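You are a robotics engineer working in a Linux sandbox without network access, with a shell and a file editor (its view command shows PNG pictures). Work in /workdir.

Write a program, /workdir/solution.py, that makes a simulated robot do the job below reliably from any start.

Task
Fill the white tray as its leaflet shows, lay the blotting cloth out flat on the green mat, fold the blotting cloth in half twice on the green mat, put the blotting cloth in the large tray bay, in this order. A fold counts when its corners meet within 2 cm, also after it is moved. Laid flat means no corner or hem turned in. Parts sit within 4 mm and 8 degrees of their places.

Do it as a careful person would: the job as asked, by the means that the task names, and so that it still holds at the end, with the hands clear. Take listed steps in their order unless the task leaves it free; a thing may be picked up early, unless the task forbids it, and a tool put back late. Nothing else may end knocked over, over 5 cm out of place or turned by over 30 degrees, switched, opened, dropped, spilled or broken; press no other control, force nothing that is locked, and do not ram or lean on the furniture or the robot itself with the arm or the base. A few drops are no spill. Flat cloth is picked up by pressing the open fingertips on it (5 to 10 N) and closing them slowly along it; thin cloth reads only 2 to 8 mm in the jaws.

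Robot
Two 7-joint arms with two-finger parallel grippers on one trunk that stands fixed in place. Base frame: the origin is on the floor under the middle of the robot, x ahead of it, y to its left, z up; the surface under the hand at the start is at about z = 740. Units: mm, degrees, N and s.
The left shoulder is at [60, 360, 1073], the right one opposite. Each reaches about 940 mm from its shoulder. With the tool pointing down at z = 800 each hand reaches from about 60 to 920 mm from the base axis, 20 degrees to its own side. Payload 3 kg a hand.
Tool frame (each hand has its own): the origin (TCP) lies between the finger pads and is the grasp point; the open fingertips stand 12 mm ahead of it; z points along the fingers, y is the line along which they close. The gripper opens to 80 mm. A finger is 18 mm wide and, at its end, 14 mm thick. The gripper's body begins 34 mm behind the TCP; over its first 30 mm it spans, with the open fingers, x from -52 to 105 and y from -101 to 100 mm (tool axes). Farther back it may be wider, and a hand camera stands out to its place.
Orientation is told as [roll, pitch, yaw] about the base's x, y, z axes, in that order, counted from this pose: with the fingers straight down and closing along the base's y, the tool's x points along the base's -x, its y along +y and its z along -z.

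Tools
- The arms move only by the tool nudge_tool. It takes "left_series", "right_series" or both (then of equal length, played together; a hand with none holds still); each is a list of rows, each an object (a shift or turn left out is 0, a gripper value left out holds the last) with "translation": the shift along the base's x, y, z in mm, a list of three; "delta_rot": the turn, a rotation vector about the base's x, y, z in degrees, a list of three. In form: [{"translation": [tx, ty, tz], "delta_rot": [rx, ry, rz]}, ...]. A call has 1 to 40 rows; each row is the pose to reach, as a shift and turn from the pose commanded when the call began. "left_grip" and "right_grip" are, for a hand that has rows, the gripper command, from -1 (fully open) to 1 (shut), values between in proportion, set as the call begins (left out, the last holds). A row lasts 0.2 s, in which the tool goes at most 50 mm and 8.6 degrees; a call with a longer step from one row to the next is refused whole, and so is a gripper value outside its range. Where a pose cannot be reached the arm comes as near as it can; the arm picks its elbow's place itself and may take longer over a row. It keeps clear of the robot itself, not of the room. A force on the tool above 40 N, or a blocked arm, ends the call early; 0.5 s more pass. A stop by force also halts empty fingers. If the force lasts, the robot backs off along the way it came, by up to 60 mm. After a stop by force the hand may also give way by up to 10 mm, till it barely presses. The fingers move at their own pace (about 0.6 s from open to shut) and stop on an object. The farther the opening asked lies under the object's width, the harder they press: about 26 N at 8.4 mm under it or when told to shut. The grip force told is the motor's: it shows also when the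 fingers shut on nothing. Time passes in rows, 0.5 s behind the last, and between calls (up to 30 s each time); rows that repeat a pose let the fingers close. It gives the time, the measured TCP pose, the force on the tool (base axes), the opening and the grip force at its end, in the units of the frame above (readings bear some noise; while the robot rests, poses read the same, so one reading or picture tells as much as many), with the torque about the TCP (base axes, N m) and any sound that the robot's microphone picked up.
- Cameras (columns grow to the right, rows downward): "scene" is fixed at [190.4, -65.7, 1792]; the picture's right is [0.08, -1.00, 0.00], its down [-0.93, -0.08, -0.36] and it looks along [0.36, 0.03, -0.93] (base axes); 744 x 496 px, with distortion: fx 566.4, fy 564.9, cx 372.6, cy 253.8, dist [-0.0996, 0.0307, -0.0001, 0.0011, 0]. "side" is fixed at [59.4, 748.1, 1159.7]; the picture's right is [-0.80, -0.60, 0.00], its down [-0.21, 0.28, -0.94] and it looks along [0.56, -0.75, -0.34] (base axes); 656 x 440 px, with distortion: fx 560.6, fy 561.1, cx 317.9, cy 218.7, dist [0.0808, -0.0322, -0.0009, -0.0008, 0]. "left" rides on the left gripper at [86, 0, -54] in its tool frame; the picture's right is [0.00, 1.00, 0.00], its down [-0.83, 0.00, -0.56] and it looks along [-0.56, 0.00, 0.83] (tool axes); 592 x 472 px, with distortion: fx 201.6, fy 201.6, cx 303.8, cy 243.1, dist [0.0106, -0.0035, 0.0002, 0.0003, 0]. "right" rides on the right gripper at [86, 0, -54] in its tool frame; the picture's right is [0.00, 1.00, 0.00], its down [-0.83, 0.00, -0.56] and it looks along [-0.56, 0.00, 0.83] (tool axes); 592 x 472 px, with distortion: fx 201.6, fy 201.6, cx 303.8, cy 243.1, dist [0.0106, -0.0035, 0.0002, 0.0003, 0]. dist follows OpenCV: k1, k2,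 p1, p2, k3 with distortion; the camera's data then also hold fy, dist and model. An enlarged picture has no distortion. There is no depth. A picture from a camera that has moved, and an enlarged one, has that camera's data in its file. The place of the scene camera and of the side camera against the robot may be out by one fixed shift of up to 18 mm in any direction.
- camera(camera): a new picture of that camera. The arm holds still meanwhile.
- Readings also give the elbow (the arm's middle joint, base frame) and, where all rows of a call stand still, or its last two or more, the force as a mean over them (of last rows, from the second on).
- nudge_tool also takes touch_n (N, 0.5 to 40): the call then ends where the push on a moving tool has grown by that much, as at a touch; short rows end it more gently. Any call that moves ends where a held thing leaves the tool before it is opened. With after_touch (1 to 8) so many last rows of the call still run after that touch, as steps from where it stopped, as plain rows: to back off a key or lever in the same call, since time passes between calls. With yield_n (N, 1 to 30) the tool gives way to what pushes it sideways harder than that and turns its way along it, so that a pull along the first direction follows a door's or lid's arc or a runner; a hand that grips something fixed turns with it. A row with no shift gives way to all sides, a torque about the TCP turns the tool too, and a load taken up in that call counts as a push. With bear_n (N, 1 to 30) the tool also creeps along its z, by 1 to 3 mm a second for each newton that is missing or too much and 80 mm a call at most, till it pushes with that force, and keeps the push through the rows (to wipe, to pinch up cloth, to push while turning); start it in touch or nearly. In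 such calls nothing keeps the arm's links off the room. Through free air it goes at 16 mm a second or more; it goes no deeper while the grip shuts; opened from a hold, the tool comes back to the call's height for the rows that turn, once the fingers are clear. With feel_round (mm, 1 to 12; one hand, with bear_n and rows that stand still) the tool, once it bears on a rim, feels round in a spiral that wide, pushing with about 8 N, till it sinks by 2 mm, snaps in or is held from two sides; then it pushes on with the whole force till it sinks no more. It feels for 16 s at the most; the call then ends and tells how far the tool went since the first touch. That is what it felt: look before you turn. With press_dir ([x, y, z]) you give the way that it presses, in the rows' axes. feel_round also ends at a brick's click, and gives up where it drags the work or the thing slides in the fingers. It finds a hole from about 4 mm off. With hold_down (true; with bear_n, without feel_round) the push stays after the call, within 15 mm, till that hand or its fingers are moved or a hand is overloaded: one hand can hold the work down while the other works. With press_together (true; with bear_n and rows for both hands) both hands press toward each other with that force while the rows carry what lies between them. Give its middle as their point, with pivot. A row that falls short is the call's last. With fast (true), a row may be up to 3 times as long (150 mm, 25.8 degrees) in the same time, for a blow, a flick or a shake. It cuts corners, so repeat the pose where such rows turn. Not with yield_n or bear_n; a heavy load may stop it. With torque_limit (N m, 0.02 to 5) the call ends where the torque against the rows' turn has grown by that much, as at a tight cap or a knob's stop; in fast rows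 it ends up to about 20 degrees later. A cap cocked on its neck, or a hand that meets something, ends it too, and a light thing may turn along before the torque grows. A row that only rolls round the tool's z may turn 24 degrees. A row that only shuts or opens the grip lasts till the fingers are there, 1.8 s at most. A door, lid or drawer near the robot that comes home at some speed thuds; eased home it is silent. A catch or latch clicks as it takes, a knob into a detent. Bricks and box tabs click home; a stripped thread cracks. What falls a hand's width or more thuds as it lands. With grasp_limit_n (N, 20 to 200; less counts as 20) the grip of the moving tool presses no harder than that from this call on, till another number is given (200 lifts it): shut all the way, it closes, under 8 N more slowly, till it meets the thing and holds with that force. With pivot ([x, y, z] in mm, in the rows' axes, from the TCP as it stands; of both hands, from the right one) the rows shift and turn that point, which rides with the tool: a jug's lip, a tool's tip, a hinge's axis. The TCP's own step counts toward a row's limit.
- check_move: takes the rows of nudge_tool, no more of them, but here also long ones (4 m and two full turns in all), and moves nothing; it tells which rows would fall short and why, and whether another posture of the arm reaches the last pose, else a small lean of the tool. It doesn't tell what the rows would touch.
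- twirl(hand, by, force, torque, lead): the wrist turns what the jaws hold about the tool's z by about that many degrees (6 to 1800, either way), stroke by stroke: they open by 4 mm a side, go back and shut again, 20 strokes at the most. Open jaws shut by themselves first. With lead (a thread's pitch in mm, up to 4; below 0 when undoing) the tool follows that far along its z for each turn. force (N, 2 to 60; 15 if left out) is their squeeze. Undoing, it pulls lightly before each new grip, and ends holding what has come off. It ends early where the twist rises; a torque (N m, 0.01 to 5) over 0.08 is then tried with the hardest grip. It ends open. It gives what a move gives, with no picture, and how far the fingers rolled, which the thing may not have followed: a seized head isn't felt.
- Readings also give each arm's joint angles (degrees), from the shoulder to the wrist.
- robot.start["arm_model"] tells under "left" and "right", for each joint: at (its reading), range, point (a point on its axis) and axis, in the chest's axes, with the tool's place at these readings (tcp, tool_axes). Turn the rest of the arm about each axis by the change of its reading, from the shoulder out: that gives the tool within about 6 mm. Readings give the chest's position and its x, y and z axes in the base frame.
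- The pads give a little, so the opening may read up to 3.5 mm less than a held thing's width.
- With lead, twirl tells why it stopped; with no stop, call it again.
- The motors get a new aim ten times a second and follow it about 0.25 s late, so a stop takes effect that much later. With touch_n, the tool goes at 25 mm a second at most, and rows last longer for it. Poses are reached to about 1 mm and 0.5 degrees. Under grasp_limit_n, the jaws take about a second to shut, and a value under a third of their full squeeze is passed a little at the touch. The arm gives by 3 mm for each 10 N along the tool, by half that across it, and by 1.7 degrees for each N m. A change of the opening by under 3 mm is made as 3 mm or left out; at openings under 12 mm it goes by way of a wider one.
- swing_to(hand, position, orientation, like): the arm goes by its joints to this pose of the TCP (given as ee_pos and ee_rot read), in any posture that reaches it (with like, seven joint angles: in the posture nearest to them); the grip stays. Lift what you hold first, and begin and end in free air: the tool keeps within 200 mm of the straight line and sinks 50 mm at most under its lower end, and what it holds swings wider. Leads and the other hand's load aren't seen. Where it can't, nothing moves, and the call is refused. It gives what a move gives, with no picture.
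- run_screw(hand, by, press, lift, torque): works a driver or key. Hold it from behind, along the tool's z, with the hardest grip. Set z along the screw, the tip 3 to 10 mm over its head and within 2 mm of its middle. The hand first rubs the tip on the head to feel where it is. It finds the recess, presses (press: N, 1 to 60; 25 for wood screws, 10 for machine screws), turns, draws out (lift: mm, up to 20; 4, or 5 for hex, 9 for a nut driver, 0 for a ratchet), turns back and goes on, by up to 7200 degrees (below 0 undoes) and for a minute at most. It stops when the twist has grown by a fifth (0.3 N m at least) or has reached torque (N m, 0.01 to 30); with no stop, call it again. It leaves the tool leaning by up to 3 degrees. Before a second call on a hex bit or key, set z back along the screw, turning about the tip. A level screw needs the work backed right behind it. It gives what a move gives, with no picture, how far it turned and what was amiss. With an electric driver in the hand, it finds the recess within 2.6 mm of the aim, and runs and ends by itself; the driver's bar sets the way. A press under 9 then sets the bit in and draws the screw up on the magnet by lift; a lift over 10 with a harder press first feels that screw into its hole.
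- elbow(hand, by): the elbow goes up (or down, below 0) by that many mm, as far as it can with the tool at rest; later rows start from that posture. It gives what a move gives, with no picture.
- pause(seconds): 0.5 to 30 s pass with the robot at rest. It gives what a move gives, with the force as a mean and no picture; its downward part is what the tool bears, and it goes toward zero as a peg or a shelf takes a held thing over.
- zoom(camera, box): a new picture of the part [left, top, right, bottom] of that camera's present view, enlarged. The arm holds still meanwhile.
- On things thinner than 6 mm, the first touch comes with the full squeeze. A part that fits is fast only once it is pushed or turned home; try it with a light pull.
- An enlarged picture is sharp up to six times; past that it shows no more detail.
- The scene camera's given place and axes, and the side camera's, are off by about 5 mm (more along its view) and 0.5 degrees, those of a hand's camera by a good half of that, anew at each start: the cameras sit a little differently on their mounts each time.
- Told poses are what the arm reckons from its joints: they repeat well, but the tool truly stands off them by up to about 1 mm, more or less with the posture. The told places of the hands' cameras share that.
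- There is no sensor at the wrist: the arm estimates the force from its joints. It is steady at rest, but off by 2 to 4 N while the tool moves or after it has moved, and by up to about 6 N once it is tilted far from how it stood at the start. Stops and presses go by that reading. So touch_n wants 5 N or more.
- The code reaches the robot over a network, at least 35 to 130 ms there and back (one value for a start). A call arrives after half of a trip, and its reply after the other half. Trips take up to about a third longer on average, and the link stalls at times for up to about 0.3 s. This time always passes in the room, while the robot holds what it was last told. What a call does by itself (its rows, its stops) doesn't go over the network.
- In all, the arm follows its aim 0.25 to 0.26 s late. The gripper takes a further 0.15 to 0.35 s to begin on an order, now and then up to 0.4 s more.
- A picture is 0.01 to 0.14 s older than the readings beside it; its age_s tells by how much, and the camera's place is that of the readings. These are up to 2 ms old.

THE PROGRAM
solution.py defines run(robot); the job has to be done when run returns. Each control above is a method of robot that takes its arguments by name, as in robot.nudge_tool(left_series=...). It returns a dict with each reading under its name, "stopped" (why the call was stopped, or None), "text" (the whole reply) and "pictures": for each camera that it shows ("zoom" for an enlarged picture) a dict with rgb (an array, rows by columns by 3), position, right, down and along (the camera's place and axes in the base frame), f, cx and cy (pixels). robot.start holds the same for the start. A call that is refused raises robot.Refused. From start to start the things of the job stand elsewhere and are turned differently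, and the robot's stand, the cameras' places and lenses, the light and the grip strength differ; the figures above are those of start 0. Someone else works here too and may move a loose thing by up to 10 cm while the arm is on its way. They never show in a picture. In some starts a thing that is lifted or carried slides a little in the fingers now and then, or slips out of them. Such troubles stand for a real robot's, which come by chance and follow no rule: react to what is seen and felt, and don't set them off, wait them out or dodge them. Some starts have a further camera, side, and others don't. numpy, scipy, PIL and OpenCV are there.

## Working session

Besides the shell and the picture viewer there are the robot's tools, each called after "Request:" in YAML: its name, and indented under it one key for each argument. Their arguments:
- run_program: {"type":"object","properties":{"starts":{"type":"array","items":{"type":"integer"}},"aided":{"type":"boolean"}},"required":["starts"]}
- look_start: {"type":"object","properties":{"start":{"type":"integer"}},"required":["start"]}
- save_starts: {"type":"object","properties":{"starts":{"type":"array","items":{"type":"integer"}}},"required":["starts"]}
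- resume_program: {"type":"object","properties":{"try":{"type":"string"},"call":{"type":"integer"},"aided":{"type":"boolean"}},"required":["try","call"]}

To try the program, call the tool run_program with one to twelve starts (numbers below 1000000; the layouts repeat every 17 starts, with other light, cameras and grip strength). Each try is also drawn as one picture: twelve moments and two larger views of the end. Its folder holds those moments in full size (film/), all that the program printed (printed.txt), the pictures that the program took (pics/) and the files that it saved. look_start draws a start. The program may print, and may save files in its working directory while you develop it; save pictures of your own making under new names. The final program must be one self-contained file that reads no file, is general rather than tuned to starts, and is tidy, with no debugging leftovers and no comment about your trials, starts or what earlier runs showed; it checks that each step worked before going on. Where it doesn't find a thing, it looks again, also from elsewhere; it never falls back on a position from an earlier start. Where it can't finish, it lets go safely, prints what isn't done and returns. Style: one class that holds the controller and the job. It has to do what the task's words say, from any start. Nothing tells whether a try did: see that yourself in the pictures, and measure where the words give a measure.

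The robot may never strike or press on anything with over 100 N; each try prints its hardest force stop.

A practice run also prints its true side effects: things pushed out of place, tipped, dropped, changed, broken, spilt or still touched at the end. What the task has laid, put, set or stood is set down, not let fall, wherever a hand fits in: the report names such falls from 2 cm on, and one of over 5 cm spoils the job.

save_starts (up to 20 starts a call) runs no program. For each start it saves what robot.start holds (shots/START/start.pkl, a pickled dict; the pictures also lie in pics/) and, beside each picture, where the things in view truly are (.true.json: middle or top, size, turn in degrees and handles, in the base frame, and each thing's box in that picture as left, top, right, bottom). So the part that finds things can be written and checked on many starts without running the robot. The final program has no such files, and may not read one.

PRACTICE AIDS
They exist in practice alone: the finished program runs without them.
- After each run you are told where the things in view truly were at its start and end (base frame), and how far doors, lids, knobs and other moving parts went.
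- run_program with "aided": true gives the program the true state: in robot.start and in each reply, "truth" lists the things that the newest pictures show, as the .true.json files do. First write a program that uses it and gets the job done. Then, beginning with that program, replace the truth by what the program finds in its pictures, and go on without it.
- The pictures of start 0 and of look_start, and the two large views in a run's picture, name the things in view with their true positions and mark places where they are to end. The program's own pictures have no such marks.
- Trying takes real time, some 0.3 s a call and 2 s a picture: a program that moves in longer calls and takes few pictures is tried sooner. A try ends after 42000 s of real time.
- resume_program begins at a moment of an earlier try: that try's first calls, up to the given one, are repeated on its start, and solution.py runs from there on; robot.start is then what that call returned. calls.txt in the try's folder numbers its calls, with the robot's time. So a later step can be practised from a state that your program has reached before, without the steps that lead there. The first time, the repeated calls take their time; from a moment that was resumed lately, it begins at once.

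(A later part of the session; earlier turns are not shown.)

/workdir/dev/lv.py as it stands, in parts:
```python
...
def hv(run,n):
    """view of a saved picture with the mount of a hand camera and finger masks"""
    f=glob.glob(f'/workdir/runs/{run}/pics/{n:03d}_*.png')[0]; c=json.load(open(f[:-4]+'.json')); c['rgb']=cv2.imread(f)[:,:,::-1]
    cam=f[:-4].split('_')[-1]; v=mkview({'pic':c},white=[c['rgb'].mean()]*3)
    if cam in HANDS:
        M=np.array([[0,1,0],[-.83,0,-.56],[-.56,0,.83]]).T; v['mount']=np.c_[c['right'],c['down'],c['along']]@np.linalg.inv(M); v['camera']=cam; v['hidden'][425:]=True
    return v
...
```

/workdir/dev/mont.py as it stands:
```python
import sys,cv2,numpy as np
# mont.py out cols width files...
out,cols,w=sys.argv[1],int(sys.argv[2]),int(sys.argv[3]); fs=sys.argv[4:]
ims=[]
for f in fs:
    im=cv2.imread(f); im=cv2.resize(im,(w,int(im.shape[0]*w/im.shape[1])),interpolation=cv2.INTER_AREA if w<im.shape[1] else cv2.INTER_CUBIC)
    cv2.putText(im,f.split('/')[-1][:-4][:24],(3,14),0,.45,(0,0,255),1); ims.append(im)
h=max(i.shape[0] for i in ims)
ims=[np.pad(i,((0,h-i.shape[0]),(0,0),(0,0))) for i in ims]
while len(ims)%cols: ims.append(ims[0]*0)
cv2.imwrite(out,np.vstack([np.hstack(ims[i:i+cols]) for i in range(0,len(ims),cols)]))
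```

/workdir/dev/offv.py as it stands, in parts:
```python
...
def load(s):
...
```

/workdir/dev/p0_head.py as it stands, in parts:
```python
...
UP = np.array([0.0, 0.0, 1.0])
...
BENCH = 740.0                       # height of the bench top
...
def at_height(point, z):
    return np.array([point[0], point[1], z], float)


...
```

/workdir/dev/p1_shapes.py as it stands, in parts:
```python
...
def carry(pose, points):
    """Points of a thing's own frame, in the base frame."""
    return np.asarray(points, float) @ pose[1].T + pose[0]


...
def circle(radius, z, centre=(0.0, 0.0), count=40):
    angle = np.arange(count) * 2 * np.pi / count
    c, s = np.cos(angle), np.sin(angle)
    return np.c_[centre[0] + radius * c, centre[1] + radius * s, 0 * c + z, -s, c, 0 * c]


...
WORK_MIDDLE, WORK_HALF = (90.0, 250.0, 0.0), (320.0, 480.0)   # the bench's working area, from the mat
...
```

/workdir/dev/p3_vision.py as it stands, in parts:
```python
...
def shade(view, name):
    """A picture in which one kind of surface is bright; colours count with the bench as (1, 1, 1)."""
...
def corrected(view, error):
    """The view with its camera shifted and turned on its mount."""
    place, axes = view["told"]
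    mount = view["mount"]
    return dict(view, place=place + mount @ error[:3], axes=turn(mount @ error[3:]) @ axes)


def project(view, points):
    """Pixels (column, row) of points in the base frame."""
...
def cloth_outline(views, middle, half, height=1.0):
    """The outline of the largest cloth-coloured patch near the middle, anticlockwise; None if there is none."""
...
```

View /workdir/runs/043_start0/film.png

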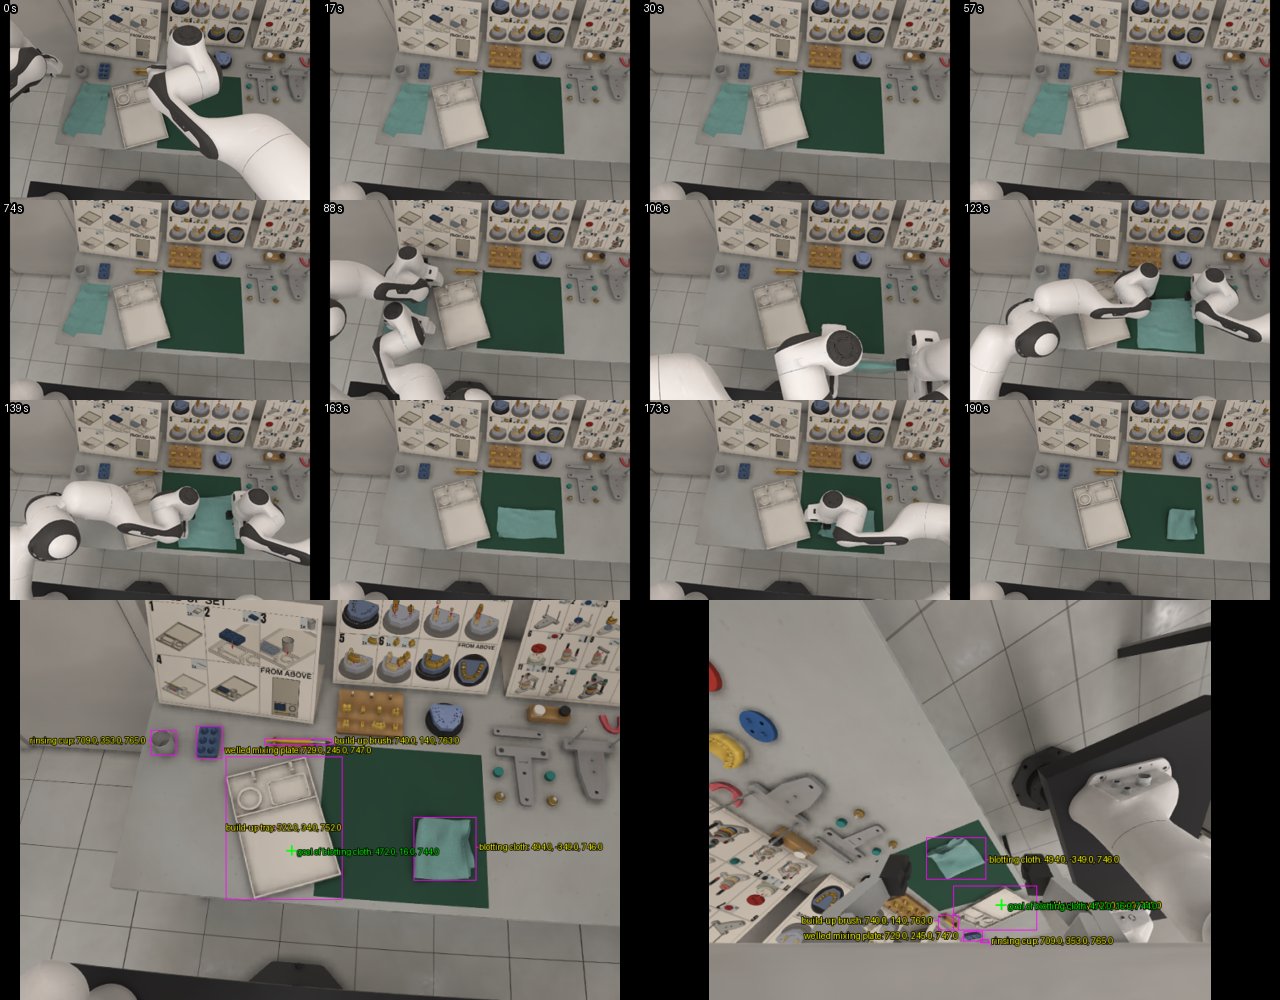

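```bash
cd /workdir && ls runs/043_start0/pics | grep png | tr '\n' ' '; cut -c1-110 runs/043_start0/calls.txt | sed -n 30,95p
```

```text
000_left.png 000_right.png 000_scene.png 000_side.png 002_scene.png 004_left.png 007_left.png 009_left.png 013_right.png 016_right.png 018_right.png 021_zoom.png 022_zoom.png 023_zoom.png 024_zoom.png 025_zoom.png 027_zoom.png 030_left.png 033_zoom.png 034_zoom.png 035_zoom.png 036_zoom.png 039_right.png 049_zoom.png 050_zoom.png 051_zoom.png 052_zoom.png 053_zoom.png 054_zoom.png 055_zoom.png 056_zoom.png 061_right.png 062_left.png 082_zoom.png 083_scene.png 087_right.png 088_left.png 100_zoom.png 101_scene.png 103_right.png 115_zoom.png 116_scene.png 30 62.3 s nudge_tool
31 62.4 s camera
32 63.8 s nudge_tool
33 65.2 s nudge_tool
34 66.4 s nudge_tool
35 67.3 s nudge_tool
36 68.7 s nudge_tool
37 69.9 s nudge_tool
38 74.0 s nudge_tool
39 74.1 s zoom
40 74.1 s zoom
41 74.2 s zoom
42 74.3 s zoom
43 74.6 s zoom
44 74.7 s zoom
45 74.7 s zoom
46 74.8 s zoom
47 80.4 s nudge_tool
48 87.7 s nudge_tool
49 87.7 s camera
50 87.8 s camera
51 89.2 s nudge_tool
52 94.8 s nudge_tool
53 95.5 s nudge_tool
54 101.0 s nudge_tool
55 106.4 s nudge_tool
56 107.7 s elbow
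57 115.5 s nudge_tool
58 116.5 s nudge_tool
59 122.9 s nudge_tool
60 124.1 s nudge_tool
61 125.5 s nudge_tool
62 130.5 s nudge_tool
63 131.6 s elbow
64 131.7 s zoom
65 131.8 s camera
66 134.8 s nudge_tool
67 139.3 s nudge_tool
68 139.4 s camera
69 139.5 s camera
70 141.4 s nudge_tool
71 147.0 s nudge_tool
72 147.8 s nudge_tool
73 154.9 s nudge_tool
74 156.5 s nudge_tool
75 158.3 s nudge_tool
76 163.2 s nudge_tool
77 164.3 s elbow
78 164.3 s zoom
79 164.5 s camera
80 169.3 s nudge_tool
81 169.4 s camera
82 171.0 s nudge_tool
83 173.3 s nudge_tool
84 174.0 s nudge_tool
85 174.8 s nudge_tool
86 181.2 s nudge_tool
87 183.0 s nudge_tool
88 184.6 s nudge_tool
89 188.9 s nudge_tool
90 190.1 s elbow
91 190.1 s zoom
92 190.3 s camera
```

```bash
cd /workdir && python3 dev/mont.py /tmp/m.png 3 520 runs/043_start0/pics/{082,100,115}_zoom.png runs/043_start0/pics/{061_right,062_left,103_right}.png
```

```text
(no output)
```

View /tmp/m.png

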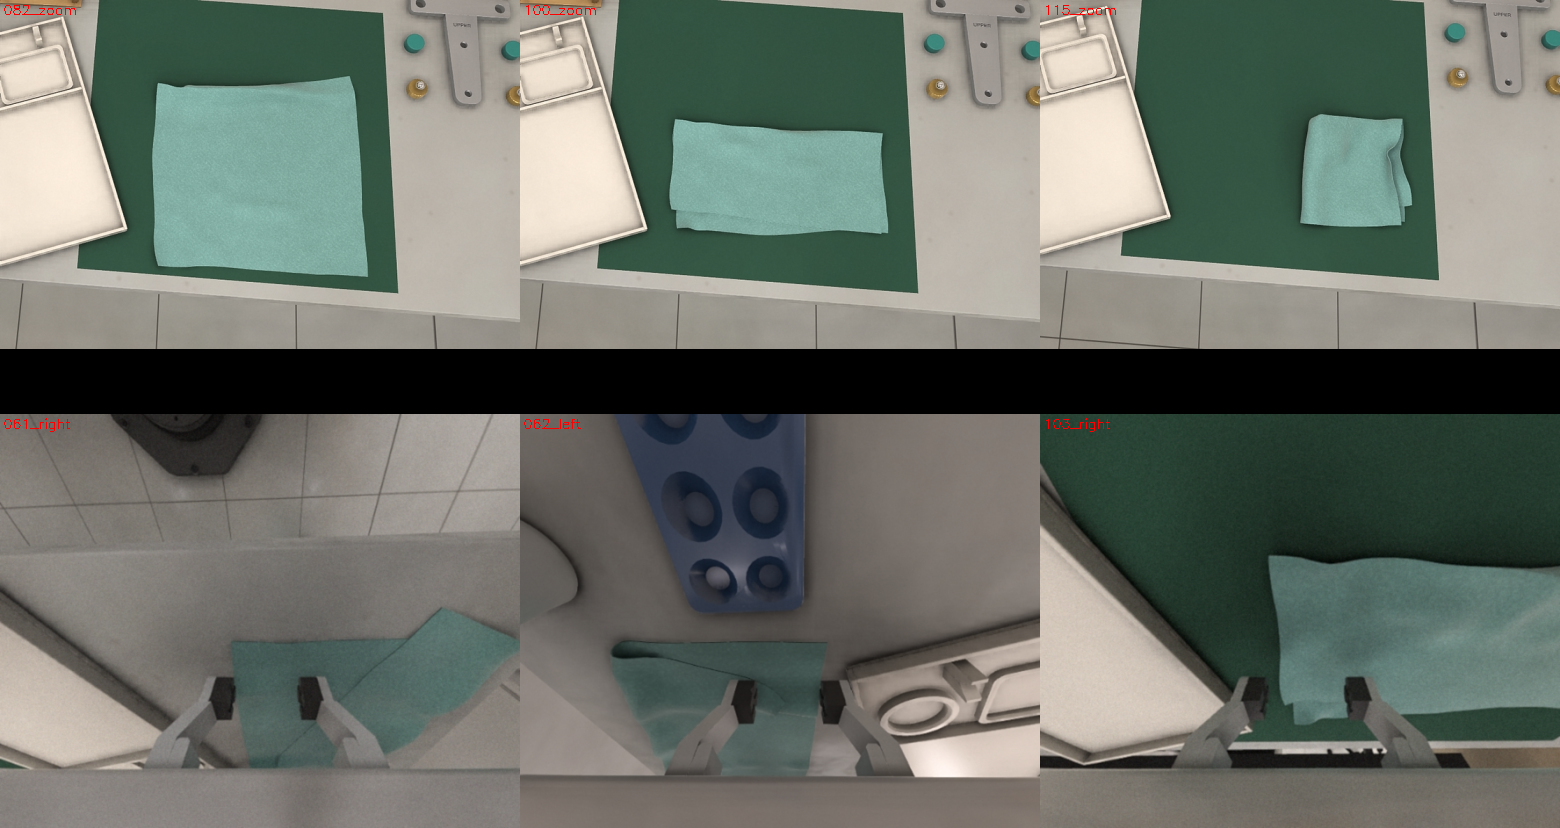

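```bash
cd /workdir && sed -n 1,150p dev/old_p5.py
```

```text
    # ---------------------------------------------------------------- holding cloth

    def tips(self, hand, point, yaw, opening=0.0, lean=(0.0, 0.0)):
        """The pose that puts the fingertips at a point, leaning outward if the reach demands it."""
        rot = self.leaned(hand, point + UP * TIP, yaw, lean, spare=8.0)[1]
        tcp = point - TIP * rot[:, 2]
        return tcp + UP * (point[2] - lowest((tcp, rot), opening)[0]), rot

    def level_tips(self, hand, point, yaw, opening):
        """As tips, but with both fingertips at one height: the hand leans only across its jaws."""
        for pitch in sorted(range(-30, 31, 2), key=abs):
            rot = tool_rot(yaw, pitch * toward(yaw)[:2])
            tcp = point - TIP * rot[:, 2]
            pose = tcp + UP * (point[2] - lowest((tcp, rot), opening)[0]), rot
            if self.spare_reach(hand, pose) > 4:
                break
        return pose

    def pinch(self, poses):
        """Press open fingertips on one layer of cloth and close them along it."""
        self.move({h: (p - UP * 3.5, r) for h, (p, r) in poses.items()}, step=6)
        self.grip(list(poses), 0)
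        self.grip(list(poses), 0)
        return self.holds_cloth(poses)

    def holds_cloth(self, hands):
        return all(self.width(hand) > 0.8 for hand in hands)

    def carry_cloth(self, steps):
        """Lead the hands through poses, step by step, and check that they still hold the cloth."""
        hands = list(steps[0])
        self.play({h: [step[h] for step in steps] for h in hands})
        if not self.holds_cloth(hands):
            raise Unfinished("the cloth left the fingers")
        if any(norm(self.pose(h)[0] - steps[-1][h][0]) > 8 for h in hands):
            raise Unfinished("the arms could not follow the cloth's way")

    def pair(self, middle, angle, span, lean=(0.0, 0.0)):
        """Both hands on a level line of that heading, the left one ahead, their cameras outward."""
        half = toward(angle) * span / 2
        return {"left": self.tips("left", middle + half, angle + 180),
                "right": self.tips("right", middle - half, angle, lean=lean)}

    @staticmethod
    def laying_way(hang, drag, last=7.0):
        """Way (ahead, up) of the fingertips that lays down cloth hanging from them, its far end at 0.

        The end touches down earlier and is dragged to its place, which keeps its hem from turning in.
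        """
        count = int((hang + drag) / 10)
        way = [(-drag - 20, hang + 48), (-drag - 16, hang + 34), (-drag - 9, hang + 21)]
        return way + [((hang + 4) * k - drag * (1 - k) ** 2, last + (hang + 12 - last) * (1 - k))
                      for k in np.arange(count + 1) / count]

    # ---------------------------------------------------------------- laying the cloth out

    def cloth_place(self):
        """Middle of the flat cloth on the mat: at easy reach, and as far left as the tray allows."""
        tray = local(self.mat, carry(self.tray, SOLIDS["tray"]))
        left = np.clip(tray[:, 1].min() - 32, CLOTH + 8 - MAT_SIZE[1] / 2, MAT_SIZE[1] / 2 - 15)
        room = (MAT_SIZE[0] - CLOTH) / 2 - 16
        return carry(self.mat, [np.clip(500 - self.mat[0][0], -room, room), left - CLOTH / 2, 0])

    def lay_out(self):
        near, far = self.see_cloth_edge()
        along = unit(far - near)
        angle, inward = heading(along), np.cross(UP, along)
        spots = {"right": near + along * PINCH_SIDE, "left": far - along * PINCH_SIDE}
        poses = {}
        for hand, yaw in (("right", angle), ("left", angle + 180)):
            poses[hand] = self.level_tips(hand, spots[hand] + inward * (PINCH / 2 + 5), yaw, PINCH)
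            self.travel({hand: (poses[hand][0] + UP * 16, poses[hand][1])}, opening=PINCH)
        if not self.pinch(poses):
            raise Unfinished("the cloth's corners could not be pinched")
        hang, span = CLOTH - PINCH - 5, CLOTH - 2 * PINCH_SIDE + self.variant['span']
        held = {h: at_height(carry(self.aim[h], [0, 0, TIP]), BENCH + 6) for h in HANDS}
        first_span, forward = norm(held["left"] - held["right"]), max(0.0, 510 - held["right"][0])
        steps = []
        for k in ease(np.arange(1, 25) / 24):
            turned, width = angle + (90 - angle) * k, first_span + (span - first_span) * min(1, 3 * k)
            middle = held["right"] + toward(turned) * width / 2 + [forward * k, 0, (hang + 85) * k]
            steps.append(self.pair(middle, turned, width, np.array([5, 18]) * min(1, 6 * k, 2 - 2 * k)))
        self.carry_cloth(steps)
        self.raise_elbows()
        place, ahead = self.cloth_place(), self.mat[1][:, 0]
        square, touch = heading(ahead) + 90, place - ahead * CLOTH / 2
        way = [touch + ahead * s + UP * z for s, z in self.laying_way(hang, min(100.0, touch[0] - 290))]
        over = at_height(way[0], middle[2])
        self.carry_cloth([self.pair(middle + (over - middle) * [k ** 2, k, k], 90 + (square - 90) * k, span)
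                          for k in ease(np.arange(1, 25) / 24)])
        self.raise_elbows()
        self.carry_cloth([self.pair(point, square, span) for point in [(over + way[0]) / 2] + way])
        self.release_flat(ahead)
        self.park()
        print('wanted', place.round()[:2].tolist())

    def release_flat(self, ahead):
        self.shift(HANDS, -UP * 8, 4)
        self.grip(HANDS, PINCH, 3)
        outward = {"left": np.cross(UP, ahead), "right": np.cross(ahead, UP)}
        self.move({h: (self.aim[h][0] + ahead * 12 + outward[h] * self.variant['out'], self.aim[h][1]) for h in HANDS}, 5)
        self.shift(HANDS, UP * 50, 15)

    # ---------------------------------------------------------------- folding

    def strip_place(self, middle, along):
        """Where the middle of the strip's open edge is to lie, so that a finger fits beside its left end."""
        ahead, tray, options = np.cross(along, UP), carry(self.tray, SOLIDS["tray"]), []
        for dx in range(-30, 41, 10):
            for dy in range(-30, 21, 2):
                end = middle + ahead * dx + along * dy
                left, right = end + along * (CLOTH / 2 + 4), end - along * (CLOTH / 2 + 4)
                finger = left - ahead * 52 + along * 19 + np.outer([-9, 9], ahead)
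                edge = np.vstack([finger, line(left, left - ahead * CLOTH / 2, 20)[:, :3] + along * 4])
                gap = np.linalg.norm((np.abs(local(self.tray, edge)[:, :2]) - np.array(TRAY_SIZE) / 2 + 10).clip(0), axis=1).min() - 10
                over = -MAT_SIZE[1] / 2 - local(self.mat, right)[1]
                options.append((5 * max(0, 5 - gap) + max(0, over + 12) + 0.1 * abs(dy) + 0.05 * abs(dx - 30), dx, dy, gap, over))
        _, dx, dy, gap, over = min(options)
        print('strip', dx, dy, round(gap), round(over))
        return middle + ahead * dx + along * dy

    def fold_across(self):
        """First fold: both hands lift the cloth's middle line and lay it down toward the robot."""
        near_left, near_right, far_right, far_left = self.see_cloth()
        left, right = (near_left + far_left) / 2, (near_right + far_right) / 2
        along = unit(left - right)
        angle = heading(along)
        poses = {"right": self.level_tips("right", right + along * PINCH_SIDE, angle, PINCH),
                 "left": self.level_tips("left", left - along * PINCH_SIDE, angle + 180, PINCH)}
        for hand, (point, rot) in poses.items():
            self.travel({hand: (point + UP * 16, rot)}, opening=PINCH)
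        if not self.pinch(poses):
            raise Unfinished("the cloth's middle line could not be pinched")
        middle, span = (left + right) / 2, norm(left - right) - 2 * PINCH_SIDE
        hang, ahead = (CLOTH - PINCH) / 2, np.cross(along, UP)
        end = self.strip_place(middle, along)
        way = [end - ahead * s + UP * z for s, z in self.laying_way(hang, 20, 9) + [(hang + 10, 6)]]
        rise = way[0] - middle
        way = [middle + rise * [k ** 3, k ** 3, k] + UP * 6 * (1 - k) for k in ease(np.arange(1, 13) / 12)] + way
        self.carry_cloth([self.pair(point, angle, span) for point in way])
        self.grip(HANDS, 24, 3)
        self.move({h: [(self.aim[h][0] - ahead * 18 + UP * 8, self.aim[h][1]),
                       (self.aim[h][0] - ahead * 30 + UP * 45, self.aim[h][1])] for h in HANDS}, 12)
        self.park()

    def fold_over(self):
        """Second fold: one hand takes the strip's left end and carries it over to the right end."""
        hand, opening, inset = "right", self.variant['w2'], self.variant['d2']
        near_left, near_right, far_right, far_left = self.see_cloth()
```

```bash
cd /workdir && ls runs/034_start0/pics | grep png | tr '\n' ' '; cat runs/034_start0/printed.txt | head -20; ls runs/043_start0/film; ls runs | tr '\n' ' '
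```

```text
000_left.png 000_right.png 000_scene.png 000_side.png 002_scene.png 003_scene.png 015_scene.png 016_scene.png 040_scene.png 041_zoom.png 042_scene.png 056_scene.png 057_zoom.png 058_scene.png 072_scene.png 073_zoom.png 074_scene.png 2 4 46 46 12 0
wanted [511.0, -280.0]
flat (0.98, [272, 279, 270, 261], 745.0, [508.0, -279.0])
strip 30 0 26 -37
fold1 ([-6.0, 3.0, -1.0], [-3.0, -8.0, 0.0])
w 9.1
fold2 (201, [[-2, -45, -3], [6, -48, -2], [-16, -53, 8], [12, 146, -3]], 783.0)
stop
w 0.0
the cloth left the fingers [24.3, 0.0] [[290.0, 600.0, 1060.0], [492.0, -340.0, 1000.0]] None []
00_0s.png
01_17s.png
02_30s.png
03_57s.png
04_74s.png
05_88s.png
06_106s.png
07_123s.png
08_139s.png
09_163s.png
10_173s.png
11_190s.png
002_start6 003_start6 004_start6 005_start1 005_start10 005_start13 005_start15 005_start16 005_start2 005_start3 005_start5 005_start6 005_start7 005_start8 005_start9 006_start0 007_start6 008_start15 008_start6 009_start0 009_start10 009_start11 009_start14 009_start16 009_start6 010_start0 010_start1 010_start10 010_start16 010_start2 010_start3 010_start4 010_start5 010_start6 010_start7 010_start8 010_start9 011_start16 012_start10 012_start4 012_start5 012_start6 012_start7 012_start8 013_start10 014_start10 015_start10 016_start10 017_start10 018_start10 019_start10 020_start10 021_start10 022_start10 023_start10 024_start10 025_start10 026_start10 027_start10 028_start10 029_start10 030_start10 031_start0 031_start1 031_start10 031_start12 031_start13 031_start15 031_start16 031_start3 031_start4 031_start6 031_start7 031_start9 032_start7 033_start0 033_start1 033_start10 033_start13 033_start15 033_start3 033_start6 033_start7 034_start0 034_start10 034_start12 034_start15 034_start3 034_start6 034_start7 034_start9 035_start0 036_start0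 036_start3 036_start5 036_start6 037_start5 038_start1 039_start1 039_start15 039_start3 039_start6 039_start7 040_start23 040_start32 041_start13 041_start23 041_start3 041_start5 041_start7 041_start8 042_start0 043_start0 
```

```bash
cd /workdir && cat >> dev/lv.py <<'E'
def kept(run):
    K,things,err,W=pickle.load(open(f'/workdir/runs/{run}/kept.pkl','rb'))
    def get(n):
        v=hv(run,n); return dict(corrected(v,err[v['camera']]),white=W[v['camera']],shades={})
    return K,things,get
def corners(outline):
    ways = np.array([[-1, 1, 0], [-1, -1, 0], [1, -1, 0], [1, 1, 0]])
    return np.array([outline[np.argmax(outline @ way)] + way * 0.7 for way in ways])
E
python3 - <<'E'
exec(open('/workdir/dev/lv.py').read())
np.set_printoptions(suppress=True,precision=1)
K,things,get=kept('043_start0')
o=cloth_outline([get(n) for n in (53,54,55,56)],carry(things['mat'],WORK_MIDDLE),WORK_HALF)
print(corners(o))
for n in (61,62):
    v=get(n); oo=cloth_outline([v],at_height(v['place'],BENCH),170); print(corners(oo))
for tag,o,t in K: print(tag,corners(o)[:,:2].tolist().__repr__()[:0],corners(o)[:,:2].round(1).tolist(),t['own_corners'],{k:v for k,v in t.items() if k not in('own_corners','box','name')})
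ims=[]
for n in (61,62):
    v=get(n); im=v['rgb'][:,:,::-1].astype('u1').copy()
    o=cloth_outline([get(n) for n in (53,54,55,56)],carry(things['mat'],WORK_MIDDLE),WORK_HALF)
    for u in project(v,o[::4]+UP): cv2.circle(im,tuple((u.clip(-2000,2000)*16).astype(int).tolist()),10,(0,0,255),-1,cv2.LINE_AA,4)
    ims.append(im)
z=cv2.imread('runs/043_start0/pics/082_zoom.png'); h,w=z.shape[:2]; print(z.shape)
c=cv2.resize(z[int(h*.15):int(h*.4),int(w*.25):int(w*.75)],(1184,int(1184*.25*h/(.5*w))))
cv2.imwrite('/tmp/m.png',np.vstack([np.hstack(ims),c]))
E
```

```text
[[400.4 395.6 740. ]
 [396.9 205.2 740. ]
 [653.1 198.9 740. ]
 [660.1 336.8 740. ]]
[[406.9 403.  740. ]
 [401.3 257.4 740. ]
 [494.4 312.  740. ]
 [490.2 392.5 740. ]]Traceback (most recent call last):
  File "<stdin>", line 7, in <module>
  File "<string>", line 30, in corners
ValueError: matmul: Input operand 0 does not have enough dimensions (has 0, gufunc core with signature (n?,k),(k,m?)->(n?,m?) requires 1)
```

View /tmp/m.png

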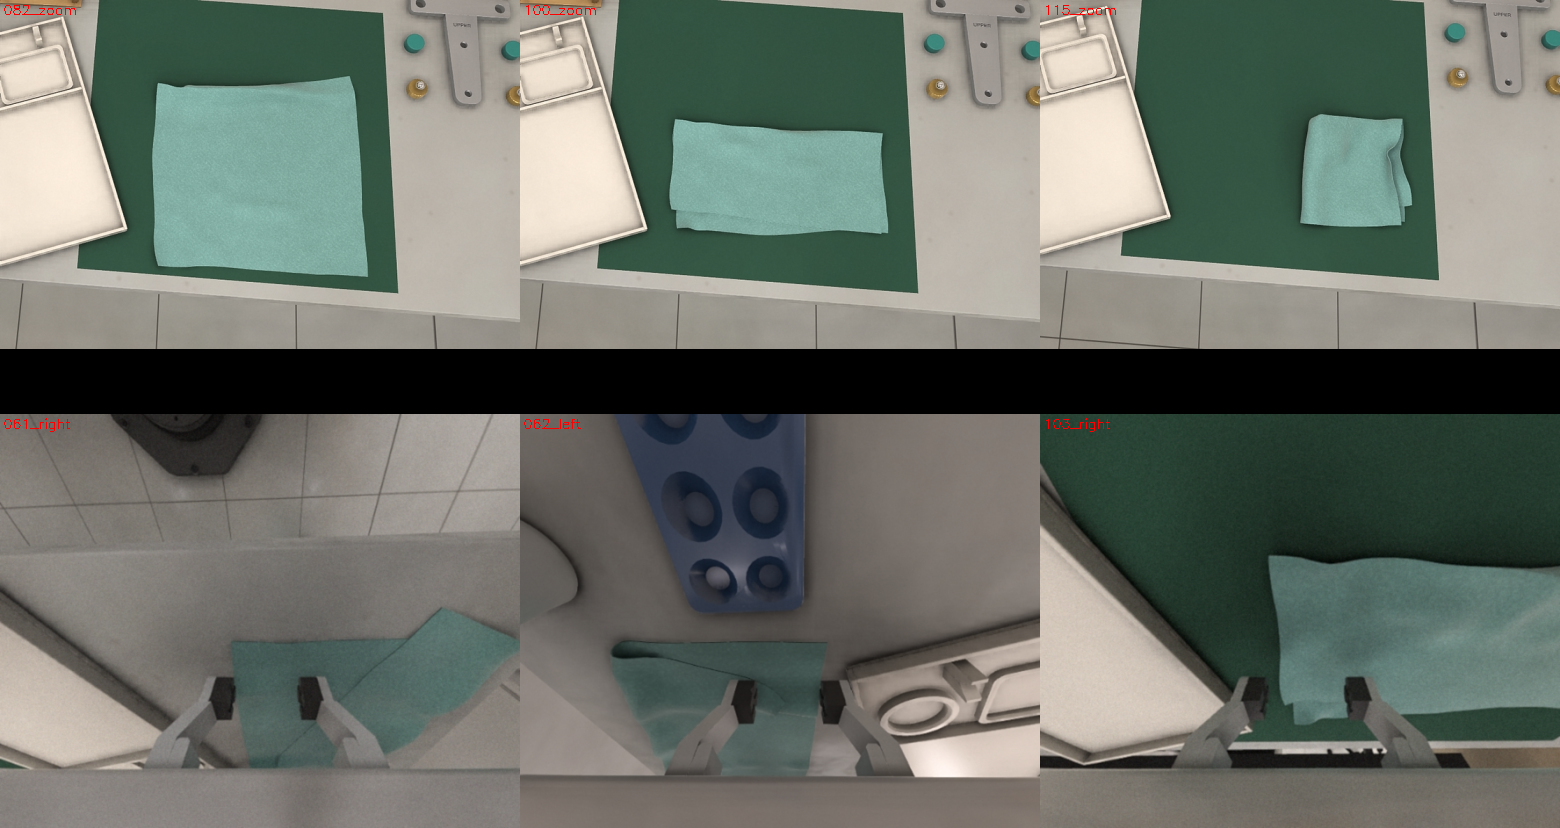

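```bash
cd /workdir && python3 - <<'E'
exec(open('/workdir/dev/lv.py').read())
np.set_printoptions(suppress=True,precision=1)
K,things,get=kept('043_start0')
for tag,o,t in K: print(tag,corners(o)[:,:2].round().astype(int).tolist(),t['own_corners'],{k:v for k,v in t.items() if k not in('own_corners','box','name')})
ims=[];sh=[]
o=cloth_outline([get(n) for n in (53,54,55,56)],carry(things['mat'],WORK_MIDDLE),WORK_HALF)
for n in (61,62):
    v=get(n); im=v['rgb'][:,:,::-1].astype('u1').copy()
    for u in project(v,o[::4]+UP): cv2.circle(im,tuple((u.clip(-2000,2000)*16).astype(int).tolist()),10,(0,0,255),-1,cv2.LINE_AA,4)
    ims.append(im[150:430]); sh.append(cv2.cvtColor((np.nan_to_num(shade(v,'teal')).clip(0,1)*255).astype('u1'),cv2.COLOR_GRAY2BGR)[150:430])
    print(v['white'],v['rgb'][280,330]/v['white'],v['rgb'][280,200]/v['white'])
z=cv2.imread('runs/043_start0/pics/082_zoom.png'); h,w=z.shape[:2]; print(z.shape)
c=cv2.resize(z[int(h*.15):int(h*.4),int(w*.25):int(w*.75)],(1184,int(1184*.25*h/(.5*w))))
cv2.imwrite('/tmp/m.png',np.vstack([np.hstack(ims),np.hstack(sh),c]))
E
```

```text
flat [[371, -156], [377, -418], [648, -405], [618, -144]] [[377.0, -418.0, 741.0], [649.0, -405.0, 741.0], [595.0, -143.0, 741.0], [370.0, -156.0, 748.0]] {'centre': [507.0, -279.0, 742.0], 'corners': [[649.0, -405.0, 741.0], [613.0, -143.0, 753.0], [370.0, -156.0, 748.0], [377.0, -418.0, 741.0]], 'top_z': 762.0, 'lies_open': 0.9}
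strip [[419, -152], [433, -421], [567, -419], [565, -143]] [[431.0, -411.0, 743.0], [433.0, -420.0, 741.0], [417.0, -152.0, 750.0], [441.0, -144.0, 747.0]] {'centre': [493.0, -280.0, 742.0], 'corners': [[564.0, -416.0, 750.0], [562.0, -142.0, 751.0], [417.0, -152.0, 750.0], [433.0, -420.0, 741.0]], 'top_z': 754.0, 'lies_open': 0.51}
packet [[420, -282], [426, -410], [572, -417], [561, -293]] [[429.0, -405.0, 742.0], [431.0, -415.0, 741.0], [425.0, -409.0, 746.0], [454.0, -425.0, 741.0]] {'centre': [494.0, -349.0, 746.0], 'corners': [[565.0, -412.0, 757.0], [558.0, -293.0, 753.0], [419.0, -281.0, 742.0], [431.0, -415.0, 741.0]], 'top_z': 775.0, 'lies_open': 0.26}
[155.7 151.2 145.7] [0.4 0.6 0.6] [0.7 0.7 0.7]
[153.  146.2 141.6] [0.4 0.6 0.5] [0.4 0.5 0.5]
(500, 744, 3)
```

View /tmp/m.png

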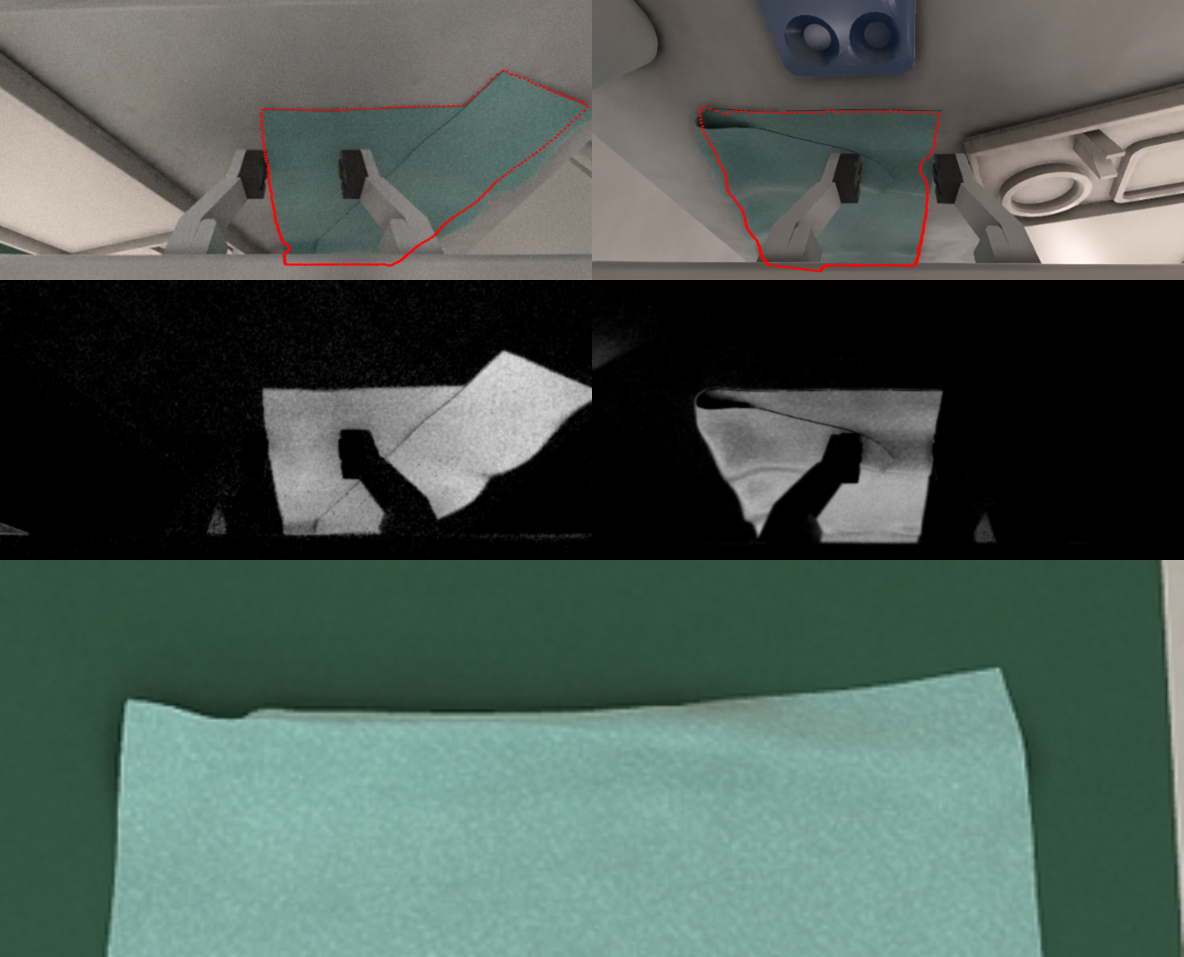

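```bash
cd /workdir
for d in runs/034_* runs/035_*; do echo $d; grep -v -e wanted -e '^strip' $d/printed.txt | cut -c1-150; done; sed -n 150,215p dev/old_p5.py
```

```text
runs/034_start0
2 4 46 46 12 0
flat (0.98, [272, 279, 270, 261], 745.0, [508.0, -279.0])
fold1 ([-6.0, 3.0, -1.0], [-3.0, -8.0, 0.0])
w 9.1
fold2 (201, [[-2, -45, -3], [6, -48, -2], [-16, -53, 8], [12, 146, -3]], 783.0)
stop
w 0.0
the cloth left the fingers [24.3, 0.0] [[290.0, 600.0, 1060.0], [492.0, -340.0, 1000.0]] None []
runs/034_start10
2 4 46 56 12 0
flat (0.97, [273, 277, 272, 263], 754.0, [506.0, -317.0])
fold1 ([-6.0, 5.0, -1.0], [-3.0, -7.0, 0.0])
w 2.5
fold2 (25, [[2, 12, -2], [7, 7, -1], [1, -11, -1], [-11, -8, 5]], 757.0)
w 2.5
bay (11, [[-2, 2, -4], [0, 2, -4], [0, -6, 0], [2, 1, 6]], 763.0)
runs/034_start12
2 4 46 46 12 1
flat (0.95, [263, 272, 267, 265], 759.0, [507.0, -268.0])
fold1 ([-3.0, 2.0, -1.0], [2.0, -8.0, -6.0])
w 2.2
fold2 (216, [[0, -45, -2], [4, -48, -1], [-17, -60, 5], [13, 154, -2]], 771.0)
w 0.0
the cloth left the fingers [24.1, 0.0] [[290.0, 600.0, 1060.0], [512.0, -336.0, 1002.0]] None []
runs/034_start15
-2 9 46 46 9 0
flat (0.99, [270, 276, 269, 263], 748.0, [514.0, -443.0])
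fold1 ([-7.0, 6.0, -1.0], [-2.0, 0.0, -1.0])
w 7.1
fold2 (27, [[1, 7, -4], [7, 1, -3], [-2, -15, -4], [-5, 6, 12]], 767.0)
stop
w 3.0
bay (26, [[2, -2, -4], [-2, -4, -6], [1, -4, -2], [0, 12, 14]], 773.0)
runs/034_start3
-2 4 46 46 12 0
flat (0.98, [272, 276, 265, 267], 749.0, [496.0, -413.0])
fold1 ([-6.0, 6.0, 0.0], [-5.0, -4.0, 0.0])
w 3.0
fold2 (13, [[-4, 4, -4], [3, -2, -4], [1, -6, 2], [-1, 4, 6]], 764.0)
stop
w 4.2
bay (15, [[1, 2, -5], [-1, -2, -5], [0, -6, 1], [1, 6, 8]], 763.0)
runs/034_start6
2 9 46 56 12 0
flat (0.99, [271, 281, 270, 263], 746.0, [559.0, -215.0])
fold1 ([-6.0, 6.0, -1.0], [-4.0, -8.0, 0.0])
w 2.4
fold2 (29, [[4, 1, -7], [10, -4, -6], [-2, -5, 6], [-12, 9, 7]], 775.0)
w 2.6
bay (29, [[6, 12, -5], [4, 2, -5], [-2, -8, -5], [-8, -5, 14]], 789.0)
runs/034_start7
2 4 46 56 9 0
flat (0.98, [272, 274, 267, 264], 749.0, [561.0, -414.0])
fold1 ([-5.0, 3.0, -1.0], [-2.0, -5.0, 0.0])
w 3.6
fold2 (12, [[-1, 2, -5], [3, -1, -4], [-1, -5, 5], [-1, 3, 3]], 767.0)
w 4.0
bay (13, [[2, 0, -4], [3, 2, -4], [-4, -5, 0], [-2, 4, 8]], 764.0)
runs/034_start9
-2 9 46 56 12 0
flat (0.97, [269, 277, 263, 264], 748.0, [557.0, -360.0])
fold1 ([-6.0, 8.0, -1.0], [1.0, -1.0, 0.0])
w 3.0
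fold2 (21, [[-4, 8, -7], [2, 1, -6], [2, -8, 5], [1, 0, 8]], 756.0)
w 3.6
bay (23, [[3, 6, -8], [-1, 3, -8], [-7, -6, 9], [5, -3, 8]], 768.0)
runs/035_start0
[-5.3, -5.1, 18.8] [1.2, -0.1, 179.9] [ 487.  -159.3  753.5]
None [0.7, 0.3, 14.7] [1.0, 0.4, -179.7] [ 488.9 -178.2  753.7] 8.7
2.7 2.7 2.7 2.7 2.7 fold2 (37, [[2, 16, -1], [9, 13, 0], [1, -21, -1], [-13, -7, 2]], 760.0)
        near_left, near_right, far_right, far_left = self.see_cloth()
        along = unit(far_right - far_left)
        back, yaw = np.cross(along, UP), heading(along) + 270
        spot = far_left + back * inset + along * (opening / 2 - 4)
        tilted = tool_rot(yaw, along[:2] * np.degrees(1.15 / (opening + 14.5)))
        self.travel({hand: (spot + UP * (TIP + 18), tilted)}, opening=opening)
        self.move({hand: (spot + UP * (TIP - 5), tilted)}, 6)
        start = self.aim[hand][0]
        self.play({hand: [(start + along * (opening / 2 - 2) * k, tilted) for k in (0.1, 0.45, 0.8, 1, 1, 1)]},
                  0, grasp_limit_n=40)
        self.grip([hand], 0)
        print('w', self.width(hand))
        start = at_height(self.aim[hand][0], BENCH + 6)
        end = far_right + back * inset - along * (opening - 13) + UP * 14
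        self.carry_cloth([{hand: self.tips(hand, start + (end - start) * k + UP * 74 * np.sin(np.pi * k), yaw)}
                          for k in ease(np.arange(1, 21) / 20)])
        self.grip([hand], 40, 3)
        self.shift([hand], UP * (self.variant['h'] - 14), 6)
        self.shift([hand], along * 60, 6)
        self.shift([hand], UP * 40, 15)
        self.park()

    # ---------------------------------------------------------------- putting the cloth away

    def put_away(self):
        """Take the packet by its open corner, where all four layers end, and lay it in the bay."""
        hand, depth, hang = "right", 24.0, 170.0
        corner, inward = self.see_open_corner()
        yaw = heading(inward)
        spot = corner + inward * depth
        self.travel({hand: (spot + UP * (TIP + 24), tool_rot(yaw))}, opening=80)
        self.move({hand: (spot + UP * (TIP - 1.0), tool_rot(yaw))}, 6)
        self.grip([hand], 0)
        if self.state['stopped']: print('stop')
        self.grip([hand], 0)
        print('w', self.width(hand))
        self.carry_cloth([{hand: self.tips(hand, spot + inward * 80 * k * k + UP * (4 + (hang + 75) * k), yaw)}
                          for k in ease(np.arange(1, 17) / 16)])
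        bay = carry(self.tray, [*BAY, TRAY_FLOOR])
        options = []
        for angle in heading(self.tray[1][:, 0]) + np.array([45, 135, 225, 315]):
            end, touch = bay - toward(angle) * (95 - depth), bay + toward(angle) * 100
            pose = self.tips(hand, end + UP * 6, angle)
            roll = abs(self.roll(hand, end, angle))
            options.append((abs(wrap(angle - yaw)) + 10 * max(0, roll - 130)
                            + 30 * norm(yaw_and_lean(pose[1])[1])
                            + 50 * max(0, 8 - clearance(pose, 60, self.parts_in_tray())), angle, end, touch))
        _, angle, end, touch = min(options, key=lambda option: option[0])
        over = self.tips(hand, at_height(touch, BENCH + hang + 79), angle)
        steps = [{hand: pose} for pose in self.between(hand, self.aim[hand], over, ease(np.arange(1, 21) / 20))]
        steps += [{hand: self.tips(hand, touch + UP * (hang + z), angle)} for z in (65, 45, 28, 20)]
        self.carry_cloth(steps)
        self.carry_cloth([{hand: self.tips(hand, touch + (end - touch) * k + UP * (6 + (hang + 14) * (1 - k) ** 1.25), angle)}
                          for k in np.arange(1, 21) / 20])
        self.grip([hand], 64, 4)
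        self.shift([hand], UP * 45, 15)
        self.grip([hand], 0)
        inward = toward(angle)
        if self.variant['pat']:
            self.move({hand: [self.tips(hand, end - inward * 6 + UP * z, angle) for z in (30, 2, 50)]}, 8)
        else:
            self.move({hand: [self.tips(hand, end + inward * s + UP * z, angle) for s, z in ((50, 40), (50, 7), (-22, 6), (-22, 50))]}, 8)
        self.park()
```

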